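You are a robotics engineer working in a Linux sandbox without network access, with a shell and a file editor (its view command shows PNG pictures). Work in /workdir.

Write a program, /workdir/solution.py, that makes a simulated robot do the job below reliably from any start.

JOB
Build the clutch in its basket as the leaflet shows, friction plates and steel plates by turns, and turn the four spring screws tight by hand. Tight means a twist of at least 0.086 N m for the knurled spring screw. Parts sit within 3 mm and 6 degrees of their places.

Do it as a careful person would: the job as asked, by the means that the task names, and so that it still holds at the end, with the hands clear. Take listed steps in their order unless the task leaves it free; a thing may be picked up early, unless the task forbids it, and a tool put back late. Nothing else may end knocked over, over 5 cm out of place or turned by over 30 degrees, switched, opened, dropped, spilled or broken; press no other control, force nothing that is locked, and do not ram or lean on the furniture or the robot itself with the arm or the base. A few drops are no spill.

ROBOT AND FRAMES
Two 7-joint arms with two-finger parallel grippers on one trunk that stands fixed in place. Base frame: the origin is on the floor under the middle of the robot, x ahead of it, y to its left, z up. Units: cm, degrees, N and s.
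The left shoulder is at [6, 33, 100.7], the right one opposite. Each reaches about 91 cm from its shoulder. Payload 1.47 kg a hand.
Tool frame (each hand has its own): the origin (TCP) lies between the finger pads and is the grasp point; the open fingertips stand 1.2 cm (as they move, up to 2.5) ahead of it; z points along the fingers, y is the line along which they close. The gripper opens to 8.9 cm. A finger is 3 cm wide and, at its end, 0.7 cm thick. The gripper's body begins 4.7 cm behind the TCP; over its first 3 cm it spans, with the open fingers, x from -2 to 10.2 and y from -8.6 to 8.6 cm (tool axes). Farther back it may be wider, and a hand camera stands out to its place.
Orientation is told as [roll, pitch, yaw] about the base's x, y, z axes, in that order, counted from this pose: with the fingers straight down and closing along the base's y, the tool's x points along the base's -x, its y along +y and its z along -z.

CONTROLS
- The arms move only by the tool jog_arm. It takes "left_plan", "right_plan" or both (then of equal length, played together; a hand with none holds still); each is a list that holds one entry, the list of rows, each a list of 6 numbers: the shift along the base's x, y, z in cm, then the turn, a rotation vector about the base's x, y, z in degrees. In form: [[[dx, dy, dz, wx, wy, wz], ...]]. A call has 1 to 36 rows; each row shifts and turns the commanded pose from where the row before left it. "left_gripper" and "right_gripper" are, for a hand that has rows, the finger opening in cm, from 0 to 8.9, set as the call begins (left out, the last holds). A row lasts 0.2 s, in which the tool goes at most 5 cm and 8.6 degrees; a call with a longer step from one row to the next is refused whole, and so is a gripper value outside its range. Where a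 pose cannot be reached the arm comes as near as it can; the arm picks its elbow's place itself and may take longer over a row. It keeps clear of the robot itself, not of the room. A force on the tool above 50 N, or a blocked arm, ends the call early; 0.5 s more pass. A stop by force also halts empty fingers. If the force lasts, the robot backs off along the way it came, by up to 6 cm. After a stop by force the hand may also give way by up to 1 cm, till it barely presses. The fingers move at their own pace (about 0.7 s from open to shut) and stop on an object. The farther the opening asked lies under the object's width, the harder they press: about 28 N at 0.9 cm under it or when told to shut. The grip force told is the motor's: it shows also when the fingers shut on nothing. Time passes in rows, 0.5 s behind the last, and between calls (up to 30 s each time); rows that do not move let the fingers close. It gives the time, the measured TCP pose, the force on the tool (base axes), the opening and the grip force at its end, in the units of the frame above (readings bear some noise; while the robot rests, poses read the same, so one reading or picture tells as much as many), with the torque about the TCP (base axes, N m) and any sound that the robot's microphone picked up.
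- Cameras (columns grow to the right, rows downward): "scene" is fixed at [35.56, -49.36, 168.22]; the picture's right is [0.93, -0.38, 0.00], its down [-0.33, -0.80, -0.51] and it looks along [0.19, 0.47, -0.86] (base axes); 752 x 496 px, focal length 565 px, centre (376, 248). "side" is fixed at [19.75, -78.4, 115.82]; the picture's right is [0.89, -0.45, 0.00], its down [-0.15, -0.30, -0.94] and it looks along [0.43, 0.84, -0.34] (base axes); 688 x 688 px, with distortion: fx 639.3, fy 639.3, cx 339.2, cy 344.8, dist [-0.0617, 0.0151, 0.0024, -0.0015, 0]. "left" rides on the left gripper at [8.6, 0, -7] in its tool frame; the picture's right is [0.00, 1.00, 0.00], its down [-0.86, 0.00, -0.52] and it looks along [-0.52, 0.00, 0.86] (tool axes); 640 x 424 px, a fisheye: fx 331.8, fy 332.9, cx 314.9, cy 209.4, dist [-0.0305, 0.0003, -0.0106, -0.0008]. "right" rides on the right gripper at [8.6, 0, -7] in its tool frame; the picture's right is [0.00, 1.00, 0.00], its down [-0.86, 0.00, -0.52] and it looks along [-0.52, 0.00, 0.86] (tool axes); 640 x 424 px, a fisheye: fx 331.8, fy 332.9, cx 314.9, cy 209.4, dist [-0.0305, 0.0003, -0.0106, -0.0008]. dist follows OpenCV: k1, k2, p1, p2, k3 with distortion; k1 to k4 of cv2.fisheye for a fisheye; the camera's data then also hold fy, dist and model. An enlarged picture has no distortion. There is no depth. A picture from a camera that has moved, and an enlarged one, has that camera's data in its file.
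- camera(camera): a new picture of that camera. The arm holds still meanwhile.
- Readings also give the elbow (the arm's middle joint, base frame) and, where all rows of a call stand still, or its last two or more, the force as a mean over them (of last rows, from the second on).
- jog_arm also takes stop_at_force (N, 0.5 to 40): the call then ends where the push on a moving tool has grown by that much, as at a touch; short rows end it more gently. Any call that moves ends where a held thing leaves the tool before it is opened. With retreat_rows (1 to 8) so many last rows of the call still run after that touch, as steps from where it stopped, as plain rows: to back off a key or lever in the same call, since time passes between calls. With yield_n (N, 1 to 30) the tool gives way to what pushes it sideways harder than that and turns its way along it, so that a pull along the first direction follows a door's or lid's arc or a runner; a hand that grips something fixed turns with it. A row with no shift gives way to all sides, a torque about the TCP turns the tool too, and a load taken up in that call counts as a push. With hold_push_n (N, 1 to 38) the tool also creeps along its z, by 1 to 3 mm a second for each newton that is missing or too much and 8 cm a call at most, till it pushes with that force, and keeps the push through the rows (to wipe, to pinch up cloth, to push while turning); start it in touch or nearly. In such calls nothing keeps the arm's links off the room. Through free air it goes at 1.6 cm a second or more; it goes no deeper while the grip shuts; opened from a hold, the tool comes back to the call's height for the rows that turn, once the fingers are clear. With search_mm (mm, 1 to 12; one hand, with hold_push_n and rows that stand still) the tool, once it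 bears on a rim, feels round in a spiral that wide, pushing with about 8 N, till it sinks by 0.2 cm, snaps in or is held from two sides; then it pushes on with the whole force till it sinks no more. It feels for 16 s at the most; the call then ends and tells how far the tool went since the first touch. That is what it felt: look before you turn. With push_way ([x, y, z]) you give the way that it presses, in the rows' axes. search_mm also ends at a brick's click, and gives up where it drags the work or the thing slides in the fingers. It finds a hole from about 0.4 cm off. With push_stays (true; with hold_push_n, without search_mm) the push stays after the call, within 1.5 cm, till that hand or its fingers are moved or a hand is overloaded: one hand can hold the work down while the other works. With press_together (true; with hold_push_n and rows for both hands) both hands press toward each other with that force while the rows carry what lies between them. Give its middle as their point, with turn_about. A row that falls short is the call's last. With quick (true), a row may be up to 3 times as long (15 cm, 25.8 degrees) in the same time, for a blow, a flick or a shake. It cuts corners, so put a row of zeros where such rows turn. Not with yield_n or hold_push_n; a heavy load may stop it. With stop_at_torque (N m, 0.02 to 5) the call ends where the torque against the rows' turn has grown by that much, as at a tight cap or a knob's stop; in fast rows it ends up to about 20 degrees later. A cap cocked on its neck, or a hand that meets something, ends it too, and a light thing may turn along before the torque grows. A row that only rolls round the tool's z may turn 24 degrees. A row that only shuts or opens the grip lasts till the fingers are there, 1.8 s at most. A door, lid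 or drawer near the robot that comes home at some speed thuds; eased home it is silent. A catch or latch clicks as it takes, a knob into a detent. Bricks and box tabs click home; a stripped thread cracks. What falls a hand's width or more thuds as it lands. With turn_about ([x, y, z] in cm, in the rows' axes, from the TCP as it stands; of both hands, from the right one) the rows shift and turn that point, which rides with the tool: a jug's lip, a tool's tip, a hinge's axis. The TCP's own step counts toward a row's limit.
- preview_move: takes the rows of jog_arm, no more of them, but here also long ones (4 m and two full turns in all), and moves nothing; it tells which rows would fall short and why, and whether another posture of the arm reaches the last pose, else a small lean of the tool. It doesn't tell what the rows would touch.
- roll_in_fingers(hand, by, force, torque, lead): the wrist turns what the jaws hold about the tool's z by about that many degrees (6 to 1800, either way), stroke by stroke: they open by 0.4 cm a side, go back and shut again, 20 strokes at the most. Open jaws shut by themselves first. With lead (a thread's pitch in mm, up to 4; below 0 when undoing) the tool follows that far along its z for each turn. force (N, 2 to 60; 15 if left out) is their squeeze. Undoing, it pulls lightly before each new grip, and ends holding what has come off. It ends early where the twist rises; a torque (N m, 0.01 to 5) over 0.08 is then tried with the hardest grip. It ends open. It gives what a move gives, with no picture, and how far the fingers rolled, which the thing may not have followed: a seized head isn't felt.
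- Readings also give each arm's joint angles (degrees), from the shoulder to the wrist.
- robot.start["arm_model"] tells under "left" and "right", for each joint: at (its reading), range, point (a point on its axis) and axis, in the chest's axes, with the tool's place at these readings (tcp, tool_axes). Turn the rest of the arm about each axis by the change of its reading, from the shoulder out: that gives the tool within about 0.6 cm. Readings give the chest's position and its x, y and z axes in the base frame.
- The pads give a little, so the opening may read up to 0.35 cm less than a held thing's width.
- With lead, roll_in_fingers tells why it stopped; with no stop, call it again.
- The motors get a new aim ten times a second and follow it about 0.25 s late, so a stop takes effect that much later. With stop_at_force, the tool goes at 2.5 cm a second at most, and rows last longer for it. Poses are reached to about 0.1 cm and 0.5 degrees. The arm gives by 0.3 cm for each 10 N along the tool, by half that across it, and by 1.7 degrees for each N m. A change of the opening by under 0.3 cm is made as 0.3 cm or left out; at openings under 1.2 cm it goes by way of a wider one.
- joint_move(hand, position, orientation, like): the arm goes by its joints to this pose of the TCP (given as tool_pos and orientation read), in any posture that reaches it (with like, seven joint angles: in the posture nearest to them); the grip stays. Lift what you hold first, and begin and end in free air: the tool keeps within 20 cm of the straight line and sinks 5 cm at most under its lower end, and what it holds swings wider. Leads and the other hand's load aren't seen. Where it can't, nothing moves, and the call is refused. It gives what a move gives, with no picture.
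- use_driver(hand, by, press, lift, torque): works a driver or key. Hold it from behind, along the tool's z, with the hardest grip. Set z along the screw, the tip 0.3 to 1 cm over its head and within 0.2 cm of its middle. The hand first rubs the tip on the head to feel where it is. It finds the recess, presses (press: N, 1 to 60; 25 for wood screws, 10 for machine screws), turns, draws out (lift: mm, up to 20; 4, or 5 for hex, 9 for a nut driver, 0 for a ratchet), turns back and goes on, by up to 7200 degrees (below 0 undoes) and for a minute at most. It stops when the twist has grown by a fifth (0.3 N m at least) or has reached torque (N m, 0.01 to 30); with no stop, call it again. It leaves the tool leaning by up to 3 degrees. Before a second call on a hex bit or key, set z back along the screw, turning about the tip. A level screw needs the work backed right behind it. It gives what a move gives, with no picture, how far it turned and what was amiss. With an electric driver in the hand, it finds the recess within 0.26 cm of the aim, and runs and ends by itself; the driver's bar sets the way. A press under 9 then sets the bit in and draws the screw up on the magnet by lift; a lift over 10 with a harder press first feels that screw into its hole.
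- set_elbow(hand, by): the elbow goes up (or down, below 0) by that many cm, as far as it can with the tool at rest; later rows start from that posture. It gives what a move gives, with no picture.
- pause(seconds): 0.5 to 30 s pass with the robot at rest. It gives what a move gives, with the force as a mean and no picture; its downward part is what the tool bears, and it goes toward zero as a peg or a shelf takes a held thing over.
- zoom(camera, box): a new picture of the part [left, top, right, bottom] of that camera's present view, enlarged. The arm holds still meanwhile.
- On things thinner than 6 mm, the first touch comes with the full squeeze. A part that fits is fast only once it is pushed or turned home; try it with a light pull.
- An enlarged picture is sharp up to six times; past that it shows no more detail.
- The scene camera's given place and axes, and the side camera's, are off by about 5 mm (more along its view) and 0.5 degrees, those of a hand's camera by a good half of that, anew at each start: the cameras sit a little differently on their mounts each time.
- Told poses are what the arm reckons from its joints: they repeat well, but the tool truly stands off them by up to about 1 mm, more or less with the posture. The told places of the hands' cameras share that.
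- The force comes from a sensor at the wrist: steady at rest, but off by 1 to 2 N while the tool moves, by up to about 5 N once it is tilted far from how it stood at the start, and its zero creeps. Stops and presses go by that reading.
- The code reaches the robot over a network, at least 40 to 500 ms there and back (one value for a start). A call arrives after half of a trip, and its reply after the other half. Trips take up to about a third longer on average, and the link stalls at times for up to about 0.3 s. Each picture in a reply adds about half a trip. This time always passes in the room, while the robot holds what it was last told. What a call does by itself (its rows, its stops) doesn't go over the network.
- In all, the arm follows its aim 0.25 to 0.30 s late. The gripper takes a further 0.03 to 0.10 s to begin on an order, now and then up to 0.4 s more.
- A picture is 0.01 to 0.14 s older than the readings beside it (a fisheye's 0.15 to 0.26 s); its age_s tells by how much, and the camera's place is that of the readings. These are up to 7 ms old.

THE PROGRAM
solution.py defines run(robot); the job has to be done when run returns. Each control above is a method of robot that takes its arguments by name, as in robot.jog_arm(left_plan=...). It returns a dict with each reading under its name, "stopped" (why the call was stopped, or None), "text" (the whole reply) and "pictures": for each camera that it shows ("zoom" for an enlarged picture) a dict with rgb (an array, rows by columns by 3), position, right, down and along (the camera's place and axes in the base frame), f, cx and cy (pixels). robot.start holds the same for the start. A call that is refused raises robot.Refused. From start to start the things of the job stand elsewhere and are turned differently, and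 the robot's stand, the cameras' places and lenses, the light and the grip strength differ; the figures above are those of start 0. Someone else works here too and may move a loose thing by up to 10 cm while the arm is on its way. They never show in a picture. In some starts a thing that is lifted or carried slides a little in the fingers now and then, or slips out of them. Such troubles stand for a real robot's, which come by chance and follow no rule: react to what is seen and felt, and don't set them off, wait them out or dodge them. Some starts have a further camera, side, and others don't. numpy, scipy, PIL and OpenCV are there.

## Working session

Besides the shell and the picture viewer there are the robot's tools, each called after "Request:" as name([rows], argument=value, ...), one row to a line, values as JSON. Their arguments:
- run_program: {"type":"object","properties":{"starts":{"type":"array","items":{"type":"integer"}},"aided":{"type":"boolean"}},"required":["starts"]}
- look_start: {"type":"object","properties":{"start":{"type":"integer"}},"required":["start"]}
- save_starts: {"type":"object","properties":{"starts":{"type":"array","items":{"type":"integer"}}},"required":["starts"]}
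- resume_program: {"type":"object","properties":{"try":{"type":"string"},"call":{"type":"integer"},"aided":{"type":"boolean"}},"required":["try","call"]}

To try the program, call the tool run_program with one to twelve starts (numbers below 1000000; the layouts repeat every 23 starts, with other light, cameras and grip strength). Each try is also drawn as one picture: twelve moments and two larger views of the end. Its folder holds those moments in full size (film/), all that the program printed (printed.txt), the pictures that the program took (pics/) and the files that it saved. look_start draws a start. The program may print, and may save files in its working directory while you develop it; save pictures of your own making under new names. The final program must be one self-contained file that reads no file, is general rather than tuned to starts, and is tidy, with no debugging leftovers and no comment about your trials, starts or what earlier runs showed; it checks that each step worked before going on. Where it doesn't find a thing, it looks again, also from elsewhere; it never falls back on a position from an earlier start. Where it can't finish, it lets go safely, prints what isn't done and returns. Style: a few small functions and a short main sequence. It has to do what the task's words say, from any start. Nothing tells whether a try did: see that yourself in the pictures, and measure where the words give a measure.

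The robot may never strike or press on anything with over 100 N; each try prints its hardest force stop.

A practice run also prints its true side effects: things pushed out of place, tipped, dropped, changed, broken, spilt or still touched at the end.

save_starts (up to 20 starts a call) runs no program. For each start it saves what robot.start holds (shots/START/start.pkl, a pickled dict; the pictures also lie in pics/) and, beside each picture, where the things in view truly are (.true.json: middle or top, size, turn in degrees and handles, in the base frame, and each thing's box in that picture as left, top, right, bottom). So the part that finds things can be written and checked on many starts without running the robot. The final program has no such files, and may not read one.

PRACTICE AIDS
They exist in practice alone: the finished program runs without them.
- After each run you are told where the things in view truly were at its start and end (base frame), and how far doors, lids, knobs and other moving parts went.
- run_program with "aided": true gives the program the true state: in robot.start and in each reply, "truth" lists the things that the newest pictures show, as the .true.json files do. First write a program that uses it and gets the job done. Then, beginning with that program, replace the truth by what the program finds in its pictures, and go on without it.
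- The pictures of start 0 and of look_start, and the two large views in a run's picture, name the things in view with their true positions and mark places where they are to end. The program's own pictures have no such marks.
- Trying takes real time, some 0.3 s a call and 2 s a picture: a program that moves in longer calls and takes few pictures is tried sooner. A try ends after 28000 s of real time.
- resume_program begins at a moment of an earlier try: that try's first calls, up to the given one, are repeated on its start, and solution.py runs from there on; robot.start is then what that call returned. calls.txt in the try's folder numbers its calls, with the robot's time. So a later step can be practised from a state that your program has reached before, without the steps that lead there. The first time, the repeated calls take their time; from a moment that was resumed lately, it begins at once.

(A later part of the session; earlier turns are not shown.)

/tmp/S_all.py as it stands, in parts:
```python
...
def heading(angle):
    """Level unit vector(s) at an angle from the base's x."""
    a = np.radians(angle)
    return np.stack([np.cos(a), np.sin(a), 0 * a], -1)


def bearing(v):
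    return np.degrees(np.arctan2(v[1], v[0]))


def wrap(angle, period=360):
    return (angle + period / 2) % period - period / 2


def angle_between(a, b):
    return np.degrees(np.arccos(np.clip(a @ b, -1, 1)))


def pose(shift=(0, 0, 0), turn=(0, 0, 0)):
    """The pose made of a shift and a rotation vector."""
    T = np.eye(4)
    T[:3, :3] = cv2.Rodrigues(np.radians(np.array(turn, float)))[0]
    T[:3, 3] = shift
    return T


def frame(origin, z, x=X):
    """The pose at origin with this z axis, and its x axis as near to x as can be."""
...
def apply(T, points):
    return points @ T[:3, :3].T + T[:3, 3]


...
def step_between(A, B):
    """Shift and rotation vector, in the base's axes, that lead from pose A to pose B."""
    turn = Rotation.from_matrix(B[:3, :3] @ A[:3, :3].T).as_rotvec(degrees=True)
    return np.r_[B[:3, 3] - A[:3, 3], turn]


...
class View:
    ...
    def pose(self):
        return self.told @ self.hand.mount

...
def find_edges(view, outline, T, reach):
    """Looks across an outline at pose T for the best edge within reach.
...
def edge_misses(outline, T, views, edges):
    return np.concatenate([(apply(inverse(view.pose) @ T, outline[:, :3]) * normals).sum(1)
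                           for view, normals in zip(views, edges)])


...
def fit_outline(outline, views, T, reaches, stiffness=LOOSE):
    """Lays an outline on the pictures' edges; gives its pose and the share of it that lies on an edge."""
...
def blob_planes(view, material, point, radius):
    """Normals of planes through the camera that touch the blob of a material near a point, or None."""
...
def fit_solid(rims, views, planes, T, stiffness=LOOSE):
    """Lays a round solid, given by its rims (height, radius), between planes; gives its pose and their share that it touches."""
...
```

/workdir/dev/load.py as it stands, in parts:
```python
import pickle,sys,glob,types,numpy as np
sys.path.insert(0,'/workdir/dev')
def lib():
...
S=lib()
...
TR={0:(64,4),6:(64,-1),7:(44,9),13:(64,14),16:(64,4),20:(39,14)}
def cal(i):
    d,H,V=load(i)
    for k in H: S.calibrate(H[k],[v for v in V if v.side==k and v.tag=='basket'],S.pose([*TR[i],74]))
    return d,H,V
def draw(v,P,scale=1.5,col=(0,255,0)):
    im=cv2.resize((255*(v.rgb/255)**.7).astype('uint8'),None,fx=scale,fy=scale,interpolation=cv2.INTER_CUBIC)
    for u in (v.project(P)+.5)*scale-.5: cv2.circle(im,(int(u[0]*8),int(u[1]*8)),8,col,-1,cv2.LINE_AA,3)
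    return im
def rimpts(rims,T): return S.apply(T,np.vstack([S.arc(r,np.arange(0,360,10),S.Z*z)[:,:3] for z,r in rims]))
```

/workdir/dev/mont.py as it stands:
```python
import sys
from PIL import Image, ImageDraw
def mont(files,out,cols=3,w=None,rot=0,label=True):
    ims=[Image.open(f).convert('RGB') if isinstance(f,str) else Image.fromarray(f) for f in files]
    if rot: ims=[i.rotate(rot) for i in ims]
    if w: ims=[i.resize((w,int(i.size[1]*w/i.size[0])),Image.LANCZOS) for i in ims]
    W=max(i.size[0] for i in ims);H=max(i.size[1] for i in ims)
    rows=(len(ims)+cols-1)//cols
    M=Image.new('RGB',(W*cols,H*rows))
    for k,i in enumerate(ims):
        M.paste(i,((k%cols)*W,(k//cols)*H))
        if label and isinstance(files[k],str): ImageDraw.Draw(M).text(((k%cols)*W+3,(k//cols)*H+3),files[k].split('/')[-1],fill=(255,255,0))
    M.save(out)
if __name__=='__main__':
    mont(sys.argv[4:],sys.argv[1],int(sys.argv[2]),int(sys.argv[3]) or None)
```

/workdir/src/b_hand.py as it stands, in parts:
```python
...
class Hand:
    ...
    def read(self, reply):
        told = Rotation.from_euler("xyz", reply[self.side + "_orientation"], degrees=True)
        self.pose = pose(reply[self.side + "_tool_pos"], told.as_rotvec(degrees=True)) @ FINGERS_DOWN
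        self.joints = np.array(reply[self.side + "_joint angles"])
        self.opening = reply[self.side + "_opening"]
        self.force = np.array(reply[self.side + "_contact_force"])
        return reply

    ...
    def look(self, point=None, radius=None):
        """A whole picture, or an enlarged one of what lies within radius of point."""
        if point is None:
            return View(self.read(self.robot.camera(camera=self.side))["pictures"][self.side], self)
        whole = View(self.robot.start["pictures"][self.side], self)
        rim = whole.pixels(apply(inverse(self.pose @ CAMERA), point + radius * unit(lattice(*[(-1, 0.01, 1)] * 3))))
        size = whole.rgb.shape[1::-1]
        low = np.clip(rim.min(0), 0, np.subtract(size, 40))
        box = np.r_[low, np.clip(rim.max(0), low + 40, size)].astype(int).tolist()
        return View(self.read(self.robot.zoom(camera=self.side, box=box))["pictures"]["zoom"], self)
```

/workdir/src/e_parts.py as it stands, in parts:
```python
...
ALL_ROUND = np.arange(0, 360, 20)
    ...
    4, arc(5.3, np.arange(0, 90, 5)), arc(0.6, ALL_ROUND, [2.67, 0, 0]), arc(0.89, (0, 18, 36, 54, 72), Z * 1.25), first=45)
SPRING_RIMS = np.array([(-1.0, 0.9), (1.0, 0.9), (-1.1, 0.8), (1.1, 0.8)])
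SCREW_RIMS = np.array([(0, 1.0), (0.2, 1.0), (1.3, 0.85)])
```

Request:
run_program(starts=[0,6,13,16], aided=true)

```text
start 0: the program crashed; ended at 6 s after 2 calls; force stops 0; side effects: none; picture: runs/015_start0/film.png
truly, at the start (base frame, cm): brown friction plate middle [54.0, 25.2, 75.5], turned -90.0 degrees; plain steel plate middle [53.5, -17.6, 75.5], turned -80.0 degrees; brown friction plate middle [54.0, 40.6, 75.5], turned -72.0 degrees; plain steel plate middle [53.4, -32.6, 75.5], turned -58.0 degrees; brown friction plate middle [69.5, 25.2, 75.5], turned -54.0 degrees; red pressure plate middle [65.3, 47.3, 75.9], turned 125.0 degrees; clutch spring middle [50.9, -2.7, 75.1], turned -34.0 degrees; clutch spring middle [64.1, -22.2, 75.1], turned 165.0 degrees; clutch spring middle [66.3, -27.8, 75.1], turned 68.0 degrees; clutch spring middle [63.6, -33.6, 75.1], turned -62.0 degrees; knurled spring screw middle [64.0, -9.2, 75.0], turned 67.0 degrees; knurled spring screw middle [74.3, -19.3, 76.0], turned -89.0 degrees; knurled spring screw middle [82.6, -24.8, 75.0], turned 51.0 degrees; knurled spring screw middle [84.9, -20.3, 75.0], turned -17.0 degrees; wooden plate rest middle [53.4, -25.1, 74.7], turned -91.0 degrees; wooden plate rest middle [54.0, 32.9, 74.7], turned -90.0 degrees
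truly, at the end (base frame, cm): brown friction plate middle [54.0, 25.2, 75.5], turned -90.0 degrees; plain steel plate middle [53.5, -17.6, 75.5], turned -80.0 degrees; brown friction plate middle [54.0, 40.6, 75.5], turned -72.0 degrees; plain steel plate middle [53.4, -32.6, 75.5], turned -58.0 degrees; brown friction plate middle [69.5, 25.2, 75.5], turned -54.0 degrees; red pressure plate middle [65.3, 47.3, 75.9], turned 125.0 degrees; clutch spring middle [50.9, -2.7, 75.1], turned -34.0 degrees; clutch spring middle [64.1, -22.2, 75.1], turned 165.0 degrees; clutch spring middle [66.3, -27.8, 75.1], turned 68.0 degrees; clutch spring middle [63.6, -33.6, 75.1], turned -62.0 degrees; knurled spring screw middle [64.0, -9.2, 75.0], turned 67.0 degrees; knurled spring screw middle [74.3, -19.3, 76.0], turned -89.0 degrees; knurled spring screw middle [82.6, -24.8, 75.0], turned 51.0 degrees; knurled spring screw middle [84.9, -20.3, 75.0], turned -17.0 degrees; wooden plate rest middle [54.0, 32.9, 74.7], turned -90.0 degrees; wooden plate rest middle [69.5, 32.9, 74.7], turned -90.0 degrees
layout 0 [63.6  4.6 78. ]
Traceback (most recent call last):
  File "solution.py", line 325, in run
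    if go(H,T,0 if sg>0 else 8.9): rec('overview',H.look())
                                                  ~~~~~~^^
  File "solution.py", line 221, in look
    return View(self.read(self.robot.camera(camera=self.side))["pictures"][self.side], self)
                ~~~~~~~~~^^^^^^^^^^^^^^^^^^^^^^^^^^^^^^^^^^^^^
  File "solution.py", line 142, in read
    told = Rotation.from_euler("xyz", reply[self.side + "_orientation"], degrees=True)
                                      ~~~~~^^^^^^^^^^^^^^^^^^^^^^^^^^^^
KeyError: 'left_orientation'

start 6: the program crashed; ended at 7 s after 2 calls; force stops 0; side effects: none; picture: runs/015_start6/film.png
truly, at the start (base frame, cm): brown friction plate middle [55.6, 17.7, 75.5], turned -86.0 degrees; plain steel plate middle [56.6, -24.2, 75.5], turned -86.0 degrees; brown friction plate middle [54.5, 33.0, 75.5], turned -68.0 degrees; plain steel plate middle [54.7, -39.1, 75.5], turned -64.0 degrees; brown friction plate middle [70.0, 18.2, 75.5], turned -54.0 degrees; red pressure plate middle [64.6, 27.8, 76.2], turned -159.0 degrees; clutch spring middle [61.8, -13.8, 75.1], turned -106.0 degrees; clutch spring middle [75.4, -14.8, 75.1], turned 56.0 degrees; clutch spring middle [70.1, -22.9, 75.1], turned 12.0 degrees; clutch spring middle [66.1, -39.8, 75.1], turned -37.0 degrees; knurled spring screw middle [74.5, -21.4, 76.0], turned -90.0 degrees; knurled spring screw middle [70.8, -16.1, 75.0], turned 114.0 degrees; knurled spring screw middle [74.5, -30.2, 76.0], turned -90.0 degrees; knurled spring screw middle [87.2, -35.8, 75.0], turned -101.0 degrees; wooden plate rest middle [55.6, -31.7, 74.7], turned -97.0 degrees; wooden plate rest middle [55.0, 25.4, 74.7], turned -86.0 degrees
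truly, at the end (base frame, cm): brown friction plate middle [55.6, 17.7, 75.5], turned -86.0 degrees; plain steel plate middle [56.6, -24.2, 75.5], turned -86.0 degrees; brown friction plate middle [54.5, 33.0, 75.5], turned -68.0 degrees; plain steel plate middle [54.7, -39.1, 75.5], turned -64.0 degrees; brown friction plate middle [70.0, 18.2, 75.5], turned -54.0 degrees; red pressure plate middle [64.6, 27.8, 76.2], turned -159.0 degrees; clutch spring middle [61.8, -13.8, 75.1], turned -106.0 degrees; clutch spring middle [75.4, -14.8, 75.1], turned 56.0 degrees; clutch spring middle [70.1, -22.9, 75.1], turned 12.0 degrees; clutch spring middle [66.1, -39.8, 75.1], turned -37.0 degrees; knurled spring screw middle [74.5, -21.4, 76.0], turned -90.0 degrees; knurled spring screw middle [70.8, -16.1, 75.0], turned 114.0 degrees; knurled spring screw middle [74.5, -30.2, 76.0], turned -90.0 degrees; knurled spring screw middle [87.2, -35.8, 75.0], turned -101.0 degrees; wooden plate rest middle [55.0, 25.4, 74.7], turned -86.0 degrees; wooden plate rest middle [70.0, 26.0, 74.7], turned -90.0 degrees
layout 6 [63.6 -1.  78. ]
Traceback (most recent call last):
  File "solution.py", line 325, in run
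    if go(H,T,0 if sg>0 else 8.9): rec('overview',H.look())
                                                  ~~~~~~^^
  File "solution.py", line 221, in look
    return View(self.read(self.robot.camera(camera=self.side))["pictures"][self.side], self)
                ~~~~~~~~~^^^^^^^^^^^^^^^^^^^^^^^^^^^^^^^^^^^^^
  File "solution.py", line 142, in read
    told = Rotation.from_euler("xyz", reply[self.side + "_orientation"], degrees=True)
                                      ~~~~~^^^^^^^^^^^^^^^^^^^^^^^^^^^^
KeyError: 'left_orientation'

start 13: the program crashed; ended at 11 s after 3 calls; force stops 0; side effects: none; picture: runs/015_start13/film.png
truly, at the start (base frame, cm): brown friction plate middle [53.1, 37.0, 75.5], turned -96.0 degrees; plain steel plate middle [52.5, -8.7, 75.5], turned -67.0 degrees; brown friction plate middle [54.5, 52.4, 75.5], turned -78.0 degrees; plain steel plate middle [55.7, -23.4, 75.5], turned -45.0 degrees; brown friction plate middle [68.5, 35.3, 75.5], turned -60.0 degrees; red pressure plate middle [63.4, 45.1, 76.1], turned 61.0 degrees; clutch spring middle [71.0, 3.6, 75.1], turned -50.0 degrees; clutch spring middle [63.3, -9.7, 75.1], turned -25.0 degrees; clutch spring middle [67.8, -20.3, 75.1], turned -88.0 degrees; clutch spring middle [75.7, -26.2, 75.1], turned 62.0 degrees; knurled spring screw middle [64.6, -1.9, 75.0], turned 151.0 degrees; knurled spring screw middle [84.5, -11.8, 75.0], turned -74.0 degrees; knurled spring screw middle [70.3, -11.6, 75.0], turned 96.0 degrees; knurled spring screw middle [81.6, -21.1, 75.0], turned -35.0 degrees; wooden plate rest middle [53.9, 44.6, 74.7], turned -96.0 degrees; wooden plate rest middle [54.1, -16.1, 74.7], turned -78.0 degrees
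truly, at the end (base frame, cm): brown friction plate middle [53.1, 37.0, 75.5], turned -96.0 degrees; plain steel plate middle [52.5, -8.7, 75.5], turned -67.0 degrees; brown friction plate middle [54.5, 52.4, 75.5], turned -78.0 degrees; plain steel plate middle [55.7, -23.4, 75.5], turned -45.0 degrees; brown friction plate middle [68.5, 35.3, 75.5], turned -60.0 degrees; red pressure plate middle [63.4, 45.1, 76.1], turned 61.0 degrees; clutch spring middle [71.0, 3.6, 75.1], turned -50.0 degrees; clutch spring middle [63.3, -9.7, 75.1], turned -25.0 degrees; clutch spring middle [67.8, -20.3, 75.1], turned -88.0 degrees; clutch spring middle [75.7, -26.2, 75.1], turned 62.0 degrees; knurled spring screw middle [64.6, -1.9, 75.0], turned 151.0 degrees; knurled spring screw middle [84.5, -11.8, 75.0], turned -74.0 degrees; knurled spring screw middle [70.3, -11.6, 75.0], turned 96.0 degrees; knurled spring screw middle [81.6, -21.1, 75.0], turned -35.0 degrees; wooden plate rest middle [53.9, 44.6, 74.7], turned -96.0 degrees; wooden plate rest middle [69.3, 43.0, 74.7], turned -96.0 degrees
layout 13 [63.4 14.2 78. ]
Traceback (most recent call last):
  File "solution.py", line 325, in run
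    if go(H,T,0 if sg>0 else 8.9): rec('overview',H.look())
                                                  ~~~~~~^^
  File "solution.py", line 221, in look
    return View(self.read(self.robot.camera(camera=self.side))["pictures"][self.side], self)
                ~~~~~~~~~^^^^^^^^^^^^^^^^^^^^^^^^^^^^^^^^^^^^^
  File "solution.py", line 142, in read
    told = Rotation.from_euler("xyz", reply[self.side + "_orientation"], degrees=True)
                                      ~~~~~^^^^^^^^^^^^^^^^^^^^^^^^^^^^
KeyError: 'left_orientation'

start 16: the program crashed; ended at 8 s after 2 calls; force stops 0; side effects: none; picture: runs/015_start16/film.png
truly, at the start (base frame, cm): brown friction plate middle [53.9, 27.9, 75.5], turned -89.0 degrees; plain steel plate middle [52.7, -13.4, 75.5], turned -74.0 degrees; brown friction plate middle [53.5, 43.3, 75.6], turned -71.0 degrees; plain steel plate middle [54.1, -28.3, 75.5], turned -52.0 degrees; brown friction plate middle [69.4, 28.1, 75.5], turned -53.0 degrees; red pressure plate middle [63.7, 39.2, 76.5], turned -6.0 degrees; clutch spring middle [64.5, -14.3, 75.1], turned 117.0 degrees; clutch spring middle [72.1, -10.3, 75.1], turned -72.0 degrees; clutch spring middle [70.7, -27.1, 75.1], turned 60.0 degrees; clutch spring middle [66.9, -22.9, 75.1], turned 137.0 degrees; knurled spring screw middle [73.8, -6.8, 75.3], turned -40.0 degrees; knurled spring screw middle [75.9, -24.2, 76.0], turned -87.0 degrees; knurled spring screw middle [76.2, -28.6, 76.0], turned -87.0 degrees; knurled spring screw middle [88.4, -27.5, 75.0], turned -129.0 degrees; wooden plate rest middle [53.4, -20.9, 74.7], turned -85.0 degrees; wooden plate rest middle [53.8, 35.6, 74.7], turned -89.0 degrees
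truly, at the end (base frame, cm): brown friction plate middle [53.9, 27.9, 75.5], turned -89.0 degrees; plain steel plate middle [52.7, -13.4, 75.5], turned -74.0 degrees; brown friction plate middle [53.5, 43.3, 75.6], turned -71.0 degrees; plain steel plate middle [54.1, -28.3, 75.5], turned -52.0 degrees; brown friction plate middle [69.4, 28.1, 75.5], turned -53.0 degrees; red pressure plate middle [63.7, 39.2, 76.5], turned -6.0 degrees; clutch spring middle [64.5, -14.3, 75.1], turned 117.0 degrees; clutch spring middle [72.1, -10.3, 75.1], turned -72.0 degrees; clutch spring middle [70.7, -27.1, 75.1], turned 60.0 degrees; clutch spring middle [66.9, -22.9, 75.1], turned 137.0 degrees; knurled spring screw middle [73.8, -6.8, 75.3], turned -40.0 degrees; knurled spring screw middle [75.9, -24.2, 76.0], turned -87.0 degrees; knurled spring screw middle [76.2, -28.6, 76.0], turned -87.0 degrees; knurled spring screw middle [88.4, -27.5, 75.0], turned -129.0 degrees; wooden plate rest middle [53.8, 35.6, 74.7], turned -89.0 degrees; wooden plate rest middle [69.3, 35.8, 74.7], turned -89.0 degrees
layout 16 [63.8  4.2 78. ]
Traceback (most recent call last):
  File "solution.py", line 325, in run
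    if go(H,T,0 if sg>0 else 8.9): rec('overview',H.look())
                                                  ~~~~~~^^
  File "solution.py", line 221, in look
    return View(self.read(self.robot.camera(camera=self.side))["pictures"][self.side], self)
                ~~~~~~~~~^^^^^^^^^^^^^^^^^^^^^^^^^^^^^^^^^^^^^
  File "solution.py", line 142, in read
    told = Rotation.from_euler("xyz", reply[self.side + "_orientation"], degrees=True)
                                      ~~~~~^^^^^^^^^^^^^^^^^^^^^^^^^^^^
KeyError: 'left_orientation'
```

```bash
cd /workdir; sed -i 's/View(self.read(self.robot.camera(camera=self.side))\["pictures"\]/View(self.robot.camera(camera=self.side)["pictures"]/; s/View(self.read(self.robot.zoom(camera=self.side, box=box))\["pictures"\]/View(self.robot.zoom(camera=self.side, box=box)["pictures"]/' src/b_hand.py; grep -n "View(" src/b_hand.py; cat src/a_head.py src/b_hand.py src/c_view.py dev/collect.py > solution.py
```

```text
130:            return View(self.robot.camera(camera=self.side)["pictures"][self.side], self)
131:        whole = View(self.robot.start["pictures"][self.side], self)
136:        return View(self.robot.zoom(camera=self.side, box=box)["pictures"]["zoom"], self)
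```

Request:
run_program(starts=[0,13,16], aided=true)

```text
start 0: the program ran to its end; ended at 125 s after 75 calls; force stops 0; side effects: none; picture: runs/016_start0/film.png
truly, at the start (base frame, cm): brown friction plate middle [54.0, 25.2, 75.5], turned -90.0 degrees; plain steel plate middle [53.5, -17.6, 75.5], turned -80.0 degrees; brown friction plate middle [54.0, 40.6, 75.5], turned -72.0 degrees; plain steel plate middle [53.4, -32.6, 75.5], turned -58.0 degrees; brown friction plate middle [69.5, 25.2, 75.5], turned -54.0 degrees; red pressure plate middle [65.3, 47.3, 75.9], turned 125.0 degrees; clutch spring middle [50.9, -2.7, 75.1], turned -34.0 degrees; clutch spring middle [64.1, -22.2, 75.1], turned 165.0 degrees; clutch spring middle [66.3, -27.8, 75.1], turned 68.0 degrees; clutch spring middle [63.6, -33.6, 75.1], turned -62.0 degrees; knurled spring screw middle [64.0, -9.2, 75.0], turned 67.0 degrees; knurled spring screw middle [74.3, -19.3, 76.0], turned -89.0 degrees; knurled spring screw middle [82.6, -24.8, 75.0], turned 51.0 degrees; knurled spring screw middle [84.9, -20.3, 75.0], turned -17.0 degrees; wooden plate rest middle [53.4, -25.1, 74.7], turned -91.0 degrees; wooden plate rest middle [54.0, 32.9, 74.7], turned -90.0 degrees
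truly, at the end (base frame, cm): brown friction plate middle [54.0, 25.2, 75.5], turned -90.0 degrees; plain steel plate middle [53.5, -17.6, 75.5], turned -80.0 degrees; brown friction plate middle [54.0, 40.6, 75.5], turned -72.0 degrees; plain steel plate middle [53.4, -32.6, 75.5], turned -58.0 degrees; brown friction plate middle [69.5, 25.2, 75.5], turned -54.0 degrees; red pressure plate middle [65.3, 47.3, 75.9], turned 125.0 degrees; clutch spring middle [50.9, -2.7, 75.1], turned -34.0 degrees; clutch spring middle [64.1, -22.2, 75.1], turned 165.0 degrees; clutch spring middle [66.3, -27.8, 75.1], turned 68.0 degrees; clutch spring middle [63.6, -33.6, 75.1], turned -62.0 degrees; knurled spring screw middle [64.0, -9.2, 75.0], turned 67.0 degrees; knurled spring screw middle [74.3, -19.3, 76.0], turned -89.0 degrees; knurled spring screw middle [82.6, -24.8, 75.0], turned 51.0 degrees; knurled spring screw middle [84.9, -20.3, 75.0], turned -17.0 degrees; wooden plate rest middle [54.0, 32.9, 74.7], turned -90.0 degrees; wooden plate rest middle [53.4, -25.1, 74.7], turned -91.0 degrees
layout 0 [63.6  4.6 78. ]

start 13: the program ran to its end; ended at 127 s after 75 calls; force stops 0; side effects: none; picture: runs/016_start13/film.png
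truly, at the start (base frame, cm): brown friction plate middle [53.1, 37.0, 75.5], turned -96.0 degrees; plain steel plate middle [52.5, -8.7, 75.5], turned -67.0 degrees; brown friction plate middle [54.5, 52.4, 75.5], turned -78.0 degrees; plain steel plate middle [55.7, -23.4, 75.5], turned -45.0 degrees; brown friction plate middle [68.5, 35.3, 75.5], turned -60.0 degrees; red pressure plate middle [63.4, 45.1, 76.1], turned 61.0 degrees; clutch spring middle [71.0, 3.6, 75.1], turned -50.0 degrees; clutch spring middle [63.3, -9.7, 75.1], turned -25.0 degrees; clutch spring middle [67.8, -20.3, 75.1], turned -88.0 degrees; clutch spring middle [75.7, -26.2, 75.1], turned 62.0 degrees; knurled spring screw middle [64.6, -1.9, 75.0], turned 151.0 degrees; knurled spring screw middle [84.5, -11.8, 75.0], turned -74.0 degrees; knurled spring screw middle [70.3, -11.6, 75.0], turned 96.0 degrees; knurled spring screw middle [81.6, -21.1, 75.0], turned -35.0 degrees; wooden plate rest middle [53.9, 44.6, 74.7], turned -96.0 degrees; wooden plate rest middle [54.1, -16.1, 74.7], turned -78.0 degrees
truly, at the end (base frame, cm): brown friction plate middle [53.1, 37.0, 75.5], turned -96.0 degrees; plain steel plate middle [52.5, -8.7, 75.5], turned -67.0 degrees; brown friction plate middle [54.5, 52.4, 75.5], turned -78.0 degrees; plain steel plate middle [55.7, -23.4, 75.5], turned -45.0 degrees; brown friction plate middle [68.5, 35.3, 75.5], turned -60.0 degrees; red pressure plate middle [63.4, 45.1, 76.1], turned 61.0 degrees; clutch spring middle [71.0, 3.6, 75.1], turned -50.0 degrees; clutch spring middle [63.3, -9.7, 75.1], turned -25.0 degrees; clutch spring middle [67.8, -20.3, 75.1], turned -88.0 degrees; clutch spring middle [75.7, -26.2, 75.1], turned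 62.0 degrees; knurled spring screw middle [64.6, -1.9, 75.0], turned 151.0 degrees; knurled spring screw middle [84.5, -11.8, 75.0], turned -74.0 degrees; knurled spring screw middle [70.3, -11.6, 75.0], turned 96.0 degrees; knurled spring screw middle [81.6, -21.1, 75.0], turned -35.0 degrees; wooden plate rest middle [53.9, 44.6, 74.7], turned -96.0 degrees; wooden plate rest middle [69.3, 43.0, 74.7], turned -96.0 degrees
layout 13 [63.4 14.2 78. ]

start 16: the program ran to its end; ended at 155 s after 75 calls; force stops 0; side effects: none; picture: runs/016_start16/film.png
truly, at the start (base frame, cm): brown friction plate middle [53.9, 27.9, 75.5], turned -89.0 degrees; plain steel plate middle [52.7, -13.4, 75.5], turned -74.0 degrees; brown friction plate middle [53.5, 43.3, 75.6], turned -71.0 degrees; plain steel plate middle [54.1, -28.3, 75.5], turned -52.0 degrees; brown friction plate middle [69.4, 28.1, 75.5], turned -53.0 degrees; red pressure plate middle [63.7, 39.2, 76.5], turned -6.0 degrees; clutch spring middle [64.5, -14.3, 75.1], turned 117.0 degrees; clutch spring middle [72.1, -10.3, 75.1], turned -72.0 degrees; clutch spring middle [70.7, -27.1, 75.1], turned 60.0 degrees; clutch spring middle [66.9, -22.9, 75.1], turned 137.0 degrees; knurled spring screw middle [73.8, -6.8, 75.3], turned -40.0 degrees; knurled spring screw middle [75.9, -24.2, 76.0], turned -87.0 degrees; knurled spring screw middle [76.2, -28.6, 76.0], turned -87.0 degrees; knurled spring screw middle [88.4, -27.5, 75.0], turned -129.0 degrees; wooden plate rest middle [53.4, -20.9, 74.7], turned -85.0 degrees; wooden plate rest middle [53.8, 35.6, 74.7], turned -89.0 degrees
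truly, at the end (base frame, cm): brown friction plate middle [53.9, 27.9, 75.5], turned -89.0 degrees; plain steel plate middle [52.7, -13.4, 75.5], turned -74.0 degrees; brown friction plate middle [53.5, 43.3, 75.6], turned -71.0 degrees; plain steel plate middle [54.1, -28.3, 75.5], turned -52.0 degrees; brown friction plate middle [69.4, 28.1, 75.5], turned -53.0 degrees; red pressure plate middle [63.7, 39.2, 76.5], turned -6.0 degrees; clutch spring middle [64.5, -14.3, 75.1], turned 117.0 degrees; clutch spring middle [72.1, -10.3, 75.1], turned -72.0 degrees; clutch spring middle [70.7, -27.1, 75.1], turned 60.0 degrees; clutch spring middle [66.9, -22.9, 75.1], turned 137.0 degrees; knurled spring screw middle [73.8, -6.8, 75.3], turned -40.0 degrees; knurled spring screw middle [75.9, -24.2, 76.0], turned -87.0 degrees; knurled spring screw middle [76.2, -28.6, 76.0], turned -87.0 degrees; knurled spring screw middle [88.4, -27.5, 75.0], turned -129.0 degrees; wooden plate rest middle [53.8, 35.6, 74.7], turned -89.0 degrees; wooden plate rest middle [53.4, -20.9, 74.7], turned -85.0 degrees
layout 16 [63.8  4.2 78. ]
```

```bash
cd /workdir; for i in 0 13 16; do cp runs/016_start$i/data.pkl keep/data/$i.pkl; done; cat > /tmp/t2.py <<'E'
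import sys,time,json;sys.path.insert(0,'/workdir/dev')
from load import *
from scipy.optimize import least_squares
arc,segment,around,Z=S.arc,S.segment,S.around,S.Z
def fr(p): return around(8, arc(p[0], np.arange(0, 45, 9)), arc(p[1], (12, 19, 26, 33)), segment([p[2], -0.4, 0], [p[2], 0.4, 0], 2),segment([5.55, p[3], 0], [5.85, p[3], 0], 3), segment([5.55, -p[3], 0], [5.85, -p[3], 0], 3))
def st(p): return around(12, arc(p[1], (0, 7.5, 15, 22.5)), arc(p[0], (10, 15, 20)), segment([p[2], -0.15, 0], [p[2], 0.15, 0], 2),segment([4.05, p[3], 0], [4.2, p[3], 0], 2), segment([4.05, -p[3], 0], [4.2, -p[3], 0], 2))
def rd(p): return around(4, arc(p[0], np.arange(0, 90, 5)), arc(p[1], S.ALL_ROUND, [p[5], 0, p[4]]), arc(p[2], (0, 18, 36, 54, 72), Z * p[3]), first=45)
M={'b':(fr,[4.28,5.35,5.98,.59],.15),'p':(st,[4.23,5.3,3.885,.31],.1),'r':(rd,[5.3,.6,.89,1.25,0,2.67],-.4)};ims=[]
np.set_printoptions(precision=3)
for i in (0,13,16):
    d,H,V=cal(i)
    for k in H: print(k,S.step_between(np.eye(4),H[k].mount).round(2),H[k].basket[:3,3].round(2),S.bearing(H[k].basket[:3,0]).round(2),[S.step_between(v.tool@S.CAMERA,v.told)[:3].round(2) for v in V if v.side==k][1])
    for a,b in zip(V,V[1:]):
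        if a.tag=='top' and 'plate' in a.info['name']:
            t=a.info;f,p,dz=M[t['name'][0]];p=np.array(p);n=len(p)
            T,q=S.fit_outline(f(p),[a,b],S.pose(np.add(t['centre'],[0,0,dz]),S.Z*t['yaw']),(.8,.6,.4,.2,.1))
            for reach in (.2,.15,.1,.08):
                E=[S.find_edges(v,f(p),T,reach) for v in (a,b)]
                s=least_squares(lambda y:S.edge_misses(f(y[:n]),T@S.pose(y[n:n+3],y[n+3:]),[a,b],E),np.r_[p,np.zeros(6)],loss='cauchy',f_scale=reach/5)
                p=s.x[:n];T=T@S.pose(s.x[n:n+3],s.x[n+3:])
            print('   ',i,t['name'][:6],p,(T[:3,3]-t['centre']).round(2),'tilt %.1f/%d res %.3f'%(S.angle_between(T[:3,2],S.Z),t['tilt'],np.median(abs(s.fun[s.fun!=0]))))
E
python3 /tmp/t2.py
```

```text
left [-0.26 -0.15 -0.17 -0.02 -0.08  0.02] [64.01  4.12 73.85] 0.31 [ 0.02  0.1  -0.06]
right [ 0.31 -0.04 -0.23 -0.   -0.03  0.01] [63.98  3.95 73.95] -0.12 [ 0.03 -0.04  0.02]
    0 brown  [4.335 5.458 6.054 0.59 ] [-0.03  0.09 -0.25] tilt 0.3/0 res 0.007
    0 red pr [5.442 0.597 0.894 1.446 0.174 2.692] [ 0.01  0.03 -0.72] tilt 9.3/9 res 0.006
    0 plain  [4.337 5.442 3.981 0.302] [-0.04 -0.04 -0.21] tilt 0.3/0 res 0.006
left [ 0.01  0.04  0.1  -0.06 -0.01  0.03] [63.9  14.09 73.86] -0.11 [-0.07  0.06 -0.02]
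right [ 0.19 -0.09 -0.08  0.   -0.   -0.01] [64.06 14.04 73.9 ] -0.22 [0.06 0.03 0.01]
    13 brown  [4.323 5.443 6.031 0.586] [-0.14  0.03 -0.16] tilt 0.3/0 res 0.008
    13 red pr [5.44  0.604 0.902 1.284 0.047 2.712] [-0.06  0.11 -0.68] tilt 11.9/12 res 0.006
    13 plain  [4.333 5.435 3.981 0.302] [ 0.05 -0.03 -0.24] tilt 0.2/0 res 0.012
left [ 0.01 -0.05  0.19  0.07 -0.04  0.06] [63.9   4.03 73.91] 0.08 [-0.09  0.07 -0.09]
right [-0.28 -0.16  0.2   0.1  -0.02  0.06] [63.92  4.03 74.01] 0.51 [0.06 0.01 0.03]
    16 brown  [4.326 5.455 6.04  0.59 ] [-0.1   0.11 -0.13] tilt 0.1/0 res 0.007
    16 red pr [ 5.368  0.602  0.885  1.214 -0.031  2.706] [-0.09  0.11 -0.5 ] tilt 1.4/2 res 0.006
    16 plain  [4.339 5.422 3.984 0.293] [-0.05  0.04 -0.09] tilt 0.6/0 res 0.015
```

```bash
cd /workdir; python3 - <<'E'
s=open('/workdir/src/e_parts.py').read()
a=s.index("POSTS =");b=s.index("SPRING_RIMS")
s=s[:a]+'''POSTS = 2.7 * heading(np.array([45, 135, 225, 315]))
POST_TOP = 7.4
BASE_OUTLINE = around(4, segment([8.5, -8, 0.7], [8.5, 8, 0.7], 25))
HUB_OUTLINE = np.vstack([
    around(4, arc(0.316, ALL_ROUND, [2.7, 0, POST_TOP]), arc(0.55, ALL_ROUND, [2.7, 0, POST_TOP]), first=45),
    arc(3.54, np.arange(0, 360, 6), Z * 4.75), arc(1.31, ALL_ROUND, Z * 3.73)])

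FRICTION_OUTLINE = around(
    8, arc(4.33, np.arange(0, 45, 9)), arc(5.45, (12, 19, 26, 33)), segment([6.04, -0.4, 0], [6.04, 0.4, 0], 2),
    segment([5.6, 0.59, 0], [5.9, 0.59, 0], 3), segment([5.6, -0.59, 0], [5.9, -0.59, 0], 3))
STEEL_OUTLINE = around(
    12, arc(5.45, (0, 7.5, 15, 22.5)), arc(4.34, (10, 15, 20)), segment([3.99, -0.15, 0], [3.99, 0.15, 0], 2),
    segment([4.08, 0.3, 0], [4.24, 0.3, 0], 2), segment([4.08, -0.3, 0], [4.24, -0.3, 0], 2))
PRESSURE_OUTLINE = around(
    4, arc(5.44, np.arange(0, 90, 5)), arc(0.6, ALL_ROUND, [2.7, 0, 0.05]), arc(0.9, (0, 18, 36, 54, 72), Z * 1.3), first=45)
'''+s[b:]
open('/workdir/src/e_parts.py','w').write(s)
E
cat > /tmp/t3.py <<'E'
import sys,time,json;sys.path.insert(0,'/workdir/dev')
from load import *
for i in (0,13,16):
    d,H,V=cal(i)
    for k in H:
        print(k,S.step_between(np.eye(4),H[k].mount).round(2),H[k].basket[:3,3].round(2),S.bearing(H[k].basket[:3,0]).round(2))
        vs=[v for v in V if v.side==k and v.tag=='basket']
        print('   per view',[ (S.fit_outline(S.HUB_OUTLINE,[v],H[k].basket,(.1,.08))[0][:3,3]-H[k].basket[:3,3]).round(2).tolist() for v in vs])
    for w,a,b in zip(V,V[1:],V[2:]):
        if a.tag=='top' and 'plate' in a.info['name']:
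            t=a.info;O,dz={'b':(S.FRICTION_OUTLINE,.15),'p':(S.STEEL_OUTLINE,.1),'r':(S.PRESSURE_OUTLINE,-.3)}[t['name'][0]]
            ov=[v for v in V if v.side==a.side and v.tag=='overview']
            out=''
            T=S.pose(np.add(t['centre'],[0,0,dz]),S.Z*t['yaw'])
            for vs in ([a,b],[a],[w],ov):
                T1,q=S.fit_outline(O,vs,T,(.8,.6,.4,.2,.1) if len(vs)>1 else (.4,.3,.2));T=T1 if len(vs)>1 else T
                out+=f" {T1[:3,3]-t['centre']} q{q:.2f}"
            print('     ',t['name'][:6],out)
E
python3 /tmp/t3.py
```

```text
left [-0.27 -0.14 -0.41 -0.06 -0.08  0.01] [64.01  4.11 73.89] 0.27
   per view [[0.04, -0.01, -0.0], [0.03, 0.03, -0.01], [-0.01, 0.0, -0.03], [0.0, -0.01, 0.0], [0.0, -0.03, -0.02]]
right [ 0.31 -0.02 -0.46 -0.03 -0.03  0.02] [63.99  3.95 73.99] -0.1
   per view [[0.04, 0.01, -0.02], [0.02, 0.01, -0.04], [0.01, -0.01, -0.03], [-0.01, 0.08, -0.0], [-0.0, -0.01, 0.0]]
      brown   [-0.01  0.09  0.01] q0.98 [-0.    0.09  0.04] q0.93 [ 0.01  0.11 -0.03] q0.80 [-0.01 -0.06 -0.76] q0.43
      red pr  [ 0.01  0.05 -0.45] q0.95 [ 0.02  0.05 -0.5 ] q0.88 [ 0.02  0.08 -0.56] q0.81 [ 0.12  0.04 -0.76] q0.67
      plain   [-0.02 -0.04  0.01] q1.00 [-0.02 -0.04 -0.  ] q1.00 [-0.   -0.02 -0.01] q0.94 [0.04 0.06 0.03] q0.69
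left [ 0.01  0.06 -0.13 -0.1  -0.01  0.02] [63.91 14.08 73.88] -0.11
   per view [[-0.0, 0.01, -0.02], [0.01, 0.01, 0.0], [-0.01, 0.02, -0.01], [0.02, 0.03, -0.01], [-0.01, -0.04, -0.04]]
right [ 0.19 -0.06 -0.32 -0.02  0.    0.  ] [64.07 14.04 73.94] -0.21
   per view [[0.01, -0.02, -0.04], [0.01, 0.02, -0.02], [0.01, 0.01, -0.03], [-0.0, 0.03, 0.01], [-0.01, 0.01, -0.02]]
      brown   [-0.13  0.04  0.04] q0.96 [-0.14  0.04  0.04] q0.94 [-0.11  0.06 -0.09] q0.84 [-0.05  0.13  0.07] q0.40
      red pr  [-0.05  0.1  -0.45] q0.92 [-0.05  0.11 -0.48] q0.78 [-0.05  0.13 -0.56] q0.77 [ 0.04  0.11 -0.52] q0.68
      plain   [ 0.06 -0.03 -0.03] q0.98 [ 0.04 -0.04 -0.06] q1.00 [ 0.05 -0.01 -0.07] q0.96 [0.17 0.03 0.04] q0.78
left [ 0.01 -0.03 -0.04  0.05 -0.03  0.05] [63.91  4.02 73.94] 0.11
   per view [[-0.01, 0.0, -0.02], [0.03, -0.01, 0.0], [-0.03, 0.03, -0.01], [-0.01, 0.02, -0.0], [0.0, -0.01, 0.01]]
right [-0.28 -0.14 -0.03  0.07 -0.02  0.07] [63.92  4.04 74.05] 0.49
   per view [[0.0, 0.01, 0.01], [0.02, -0.02, -0.01], [0.0, 0.0, -0.01], [-0.02, -0.0, -0.01], [-0.01, -0.01, 0.01]]
      brown   [-0.08  0.11  0.09] q0.93 [-0.09  0.1   0.1 ] q0.91 [-0.06  0.12  0.04] q0.81 [-0.07  0.09  0.04] q0.58
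      red pr  [-0.07  0.11 -0.38] q0.87 [-0.07  0.11 -0.47] q0.90 [-0.06  0.13 -0.45] q0.90 [-0.08  0.07 -0.48] q0.71
      plain   [-0.05  0.05  0.11] q0.82 [-0.01  0.04  0.07] q1.00 [0.01 0.07 0.06] q0.97 [ 0.01 -0.05  0.1 ] q0.83
```

```bash
cd /workdir; cat > /tmp/t3.py <<'E'
import sys,time,json;sys.path.insert(0,'/workdir/dev')
from load import *
from mont import mont
ims=[]
for i in (0,13,16,7,20):
    d,H,V=cal(i);print(i,H['right'].basket[:3,3]-[*TR[i],74])
    for a,b in zip(V,V[1:]):
        if a.tag=='top' and 'plate' not in a.info['name']:
            t=a.info;c=np.array(t['centre']);scr='screw' in t['name'];t0=time.time()
            rims=S.SCREW_RIMS if scr else S.SPRING_RIMS
            P=[S.blob_planes(v,'gold' if scr else 'dark',c,2.4) for v in (a,b)]
            G=[S.frame(c,S.Z),S.frame(c,-S.Z)]+[S.frame(c,S.heading(y)-.14*S.Z) for y in range(0,360,45)]
            R=sorted([S.fit_solid(rims,[a,b],P,g@S.pose(-S.Z*.6*scr)) for g in G],key=lambda r:-r[1]);T,q=R[0]
            other=max([r[1] for r in R if S.angle_between(r[0][:3,2],T[:3,2])>20 and (scr or S.angle_between(r[0][:3,2],-T[:3,2])>20)]+[0])
            print('   ',t['name'][-6:],S.apply(T,S.Z*-.05*scr)-c,'tilt %.1f/%d yaw %.1f q %.2f/%.2f %.1fs'%(S.angle_between(T[:3,2],S.Z),t['tilt'],S.wrap(S.bearing(T[:3,2])-t['yaw']) if 60<t['tilt']<120 else 0,q,other,time.time()-t0))
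            if i==13: ims+=[draw(v,rimpts(rims,T),1)[130:510,130:510] for v in(a,b)]
mont(ims,'/tmp/v/a.png',6,320)
E
python3 /tmp/t3.py
```

```text
0 [-0.01 -0.05 -0.01]
    spring [ 0.06 -0.13 -0.1 ] tilt 176.9/0 yaw 0.0 q 0.80/0.48 0.2s
    spring [ 0.04 -0.11 -0.12] tilt 177.9/0 yaw 0.0 q 0.85/0.55 0.2s
     screw [-0.21  0.58 -0.08] tilt 166.7/98 yaw 48.7 q 0.49/0.48 0.2s
     screw [ 0.   -0.08 -0.46] tilt 98.7/98 yaw -53.0 q 0.43/0.41 0.2s
     screw [0.   0.   0.17] tilt 6.1/0 yaw 0.0 q 0.96/0.80 0.2s
     screw [ 0.32  0.53 -0.  ] tilt 166.6/99 yaw 15.7 q 0.45/0.43 0.2s
13 [ 0.07  0.04 -0.06]
    spring [ 0.27 -0.06 -0.16] tilt 9.7/0 yaw 0.0 q 0.71/0.60 0.2s
    spring [ 0.16  0.07 -0.39] tilt 175.9/0 yaw 0.0 q 0.64/0.35 0.2s
     screw [ 0.09  0.   -0.56] tilt 94.0/98 yaw -53.1 q 0.41/0.39 0.2s
     screw [ 0.11  0.01 -0.48] tilt 99.7/98 yaw -54.0 q 0.39/0.36 0.2s
     screw [ 0.62  0.53 -0.77] tilt 7.6/98 yaw 166.9 q 0.43/0.39 0.2s
     screw [-0.02  0.73 -0.19] tilt 166.6/98 yaw -76.2 q 0.50/0.49 0.2s
16 [-0.08  0.04  0.05]
    spring [ 0.08  0.03 -0.1 ] tilt 5.8/0 yaw 0.0 q 0.76/0.50 0.2s
    spring [0.01 0.05 0.01] tilt 4.3/0 yaw 0.0 q 0.59/0.51 0.3s
     screw [-0.    0.06  0.15] tilt 4.5/0 yaw 0.0 q 0.80/0.70 0.2s
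     screw [-0.42 -0.52 -0.16] tilt 85.5/98 yaw -132.7 q 0.39/0.39 0.2s
     screw [0.05 0.05 0.13] tilt 4.3/0 yaw 0.0 q 0.78/0.68 0.2s
     screw [-0.36  0.64 -2.02] tilt 23.4/180 yaw 0.0 q 0.52/0.48 0.2s
7 [ 0.11 -0.08 -0.01]
    spring [ 0.12 -0.13 -0.09] tilt 176.8/0 yaw 0.0 q 0.85/0.51 0.2s
    spring [ 0.1  -0.1  -0.01] tilt 3.0/0 yaw 0.0 q 0.76/0.48 0.2s
     screw [0.48 0.51 0.24] tilt 114.3/98 yaw -26.0 q 0.41/0.38 0.2s
     screw [ 0.   -0.13 -0.56] tilt 91.5/98 yaw -52.7 q 0.42/0.40 0.2s
     screw [-1.48 -0.44 -0.16] tilt 93.4/98 yaw 130.4 q 0.37/0.37 0.2s
     screw [ 0.04 -0.03  0.15] tilt 5.7/0 yaw 0.0 q 0.97/0.82 0.2s
20 [ 0.04  0.03 -0.04]
    spring [0.17 0.01 0.02] tilt 5.4/0 yaw 0.0 q 0.87/0.52 0.2s
     screw [-0.52 -0.43 -0.73] tilt 4.3/98 yaw -0.1 q 0.35/0.35 0.2s
     screw [ 0.55 -0.46  0.1 ] tilt 171.7/98 yaw 67.7 q 0.41/0.38 0.2s
     screw [-0.45 -1.14 -0.63] tilt 74.8/98 yaw 121.1 q 0.40/0.39 0.2s
     screw [ 0.06 -0.03  0.14] tilt 4.8/0 yaw 0.0 q 0.90/0.81 0.2s
```

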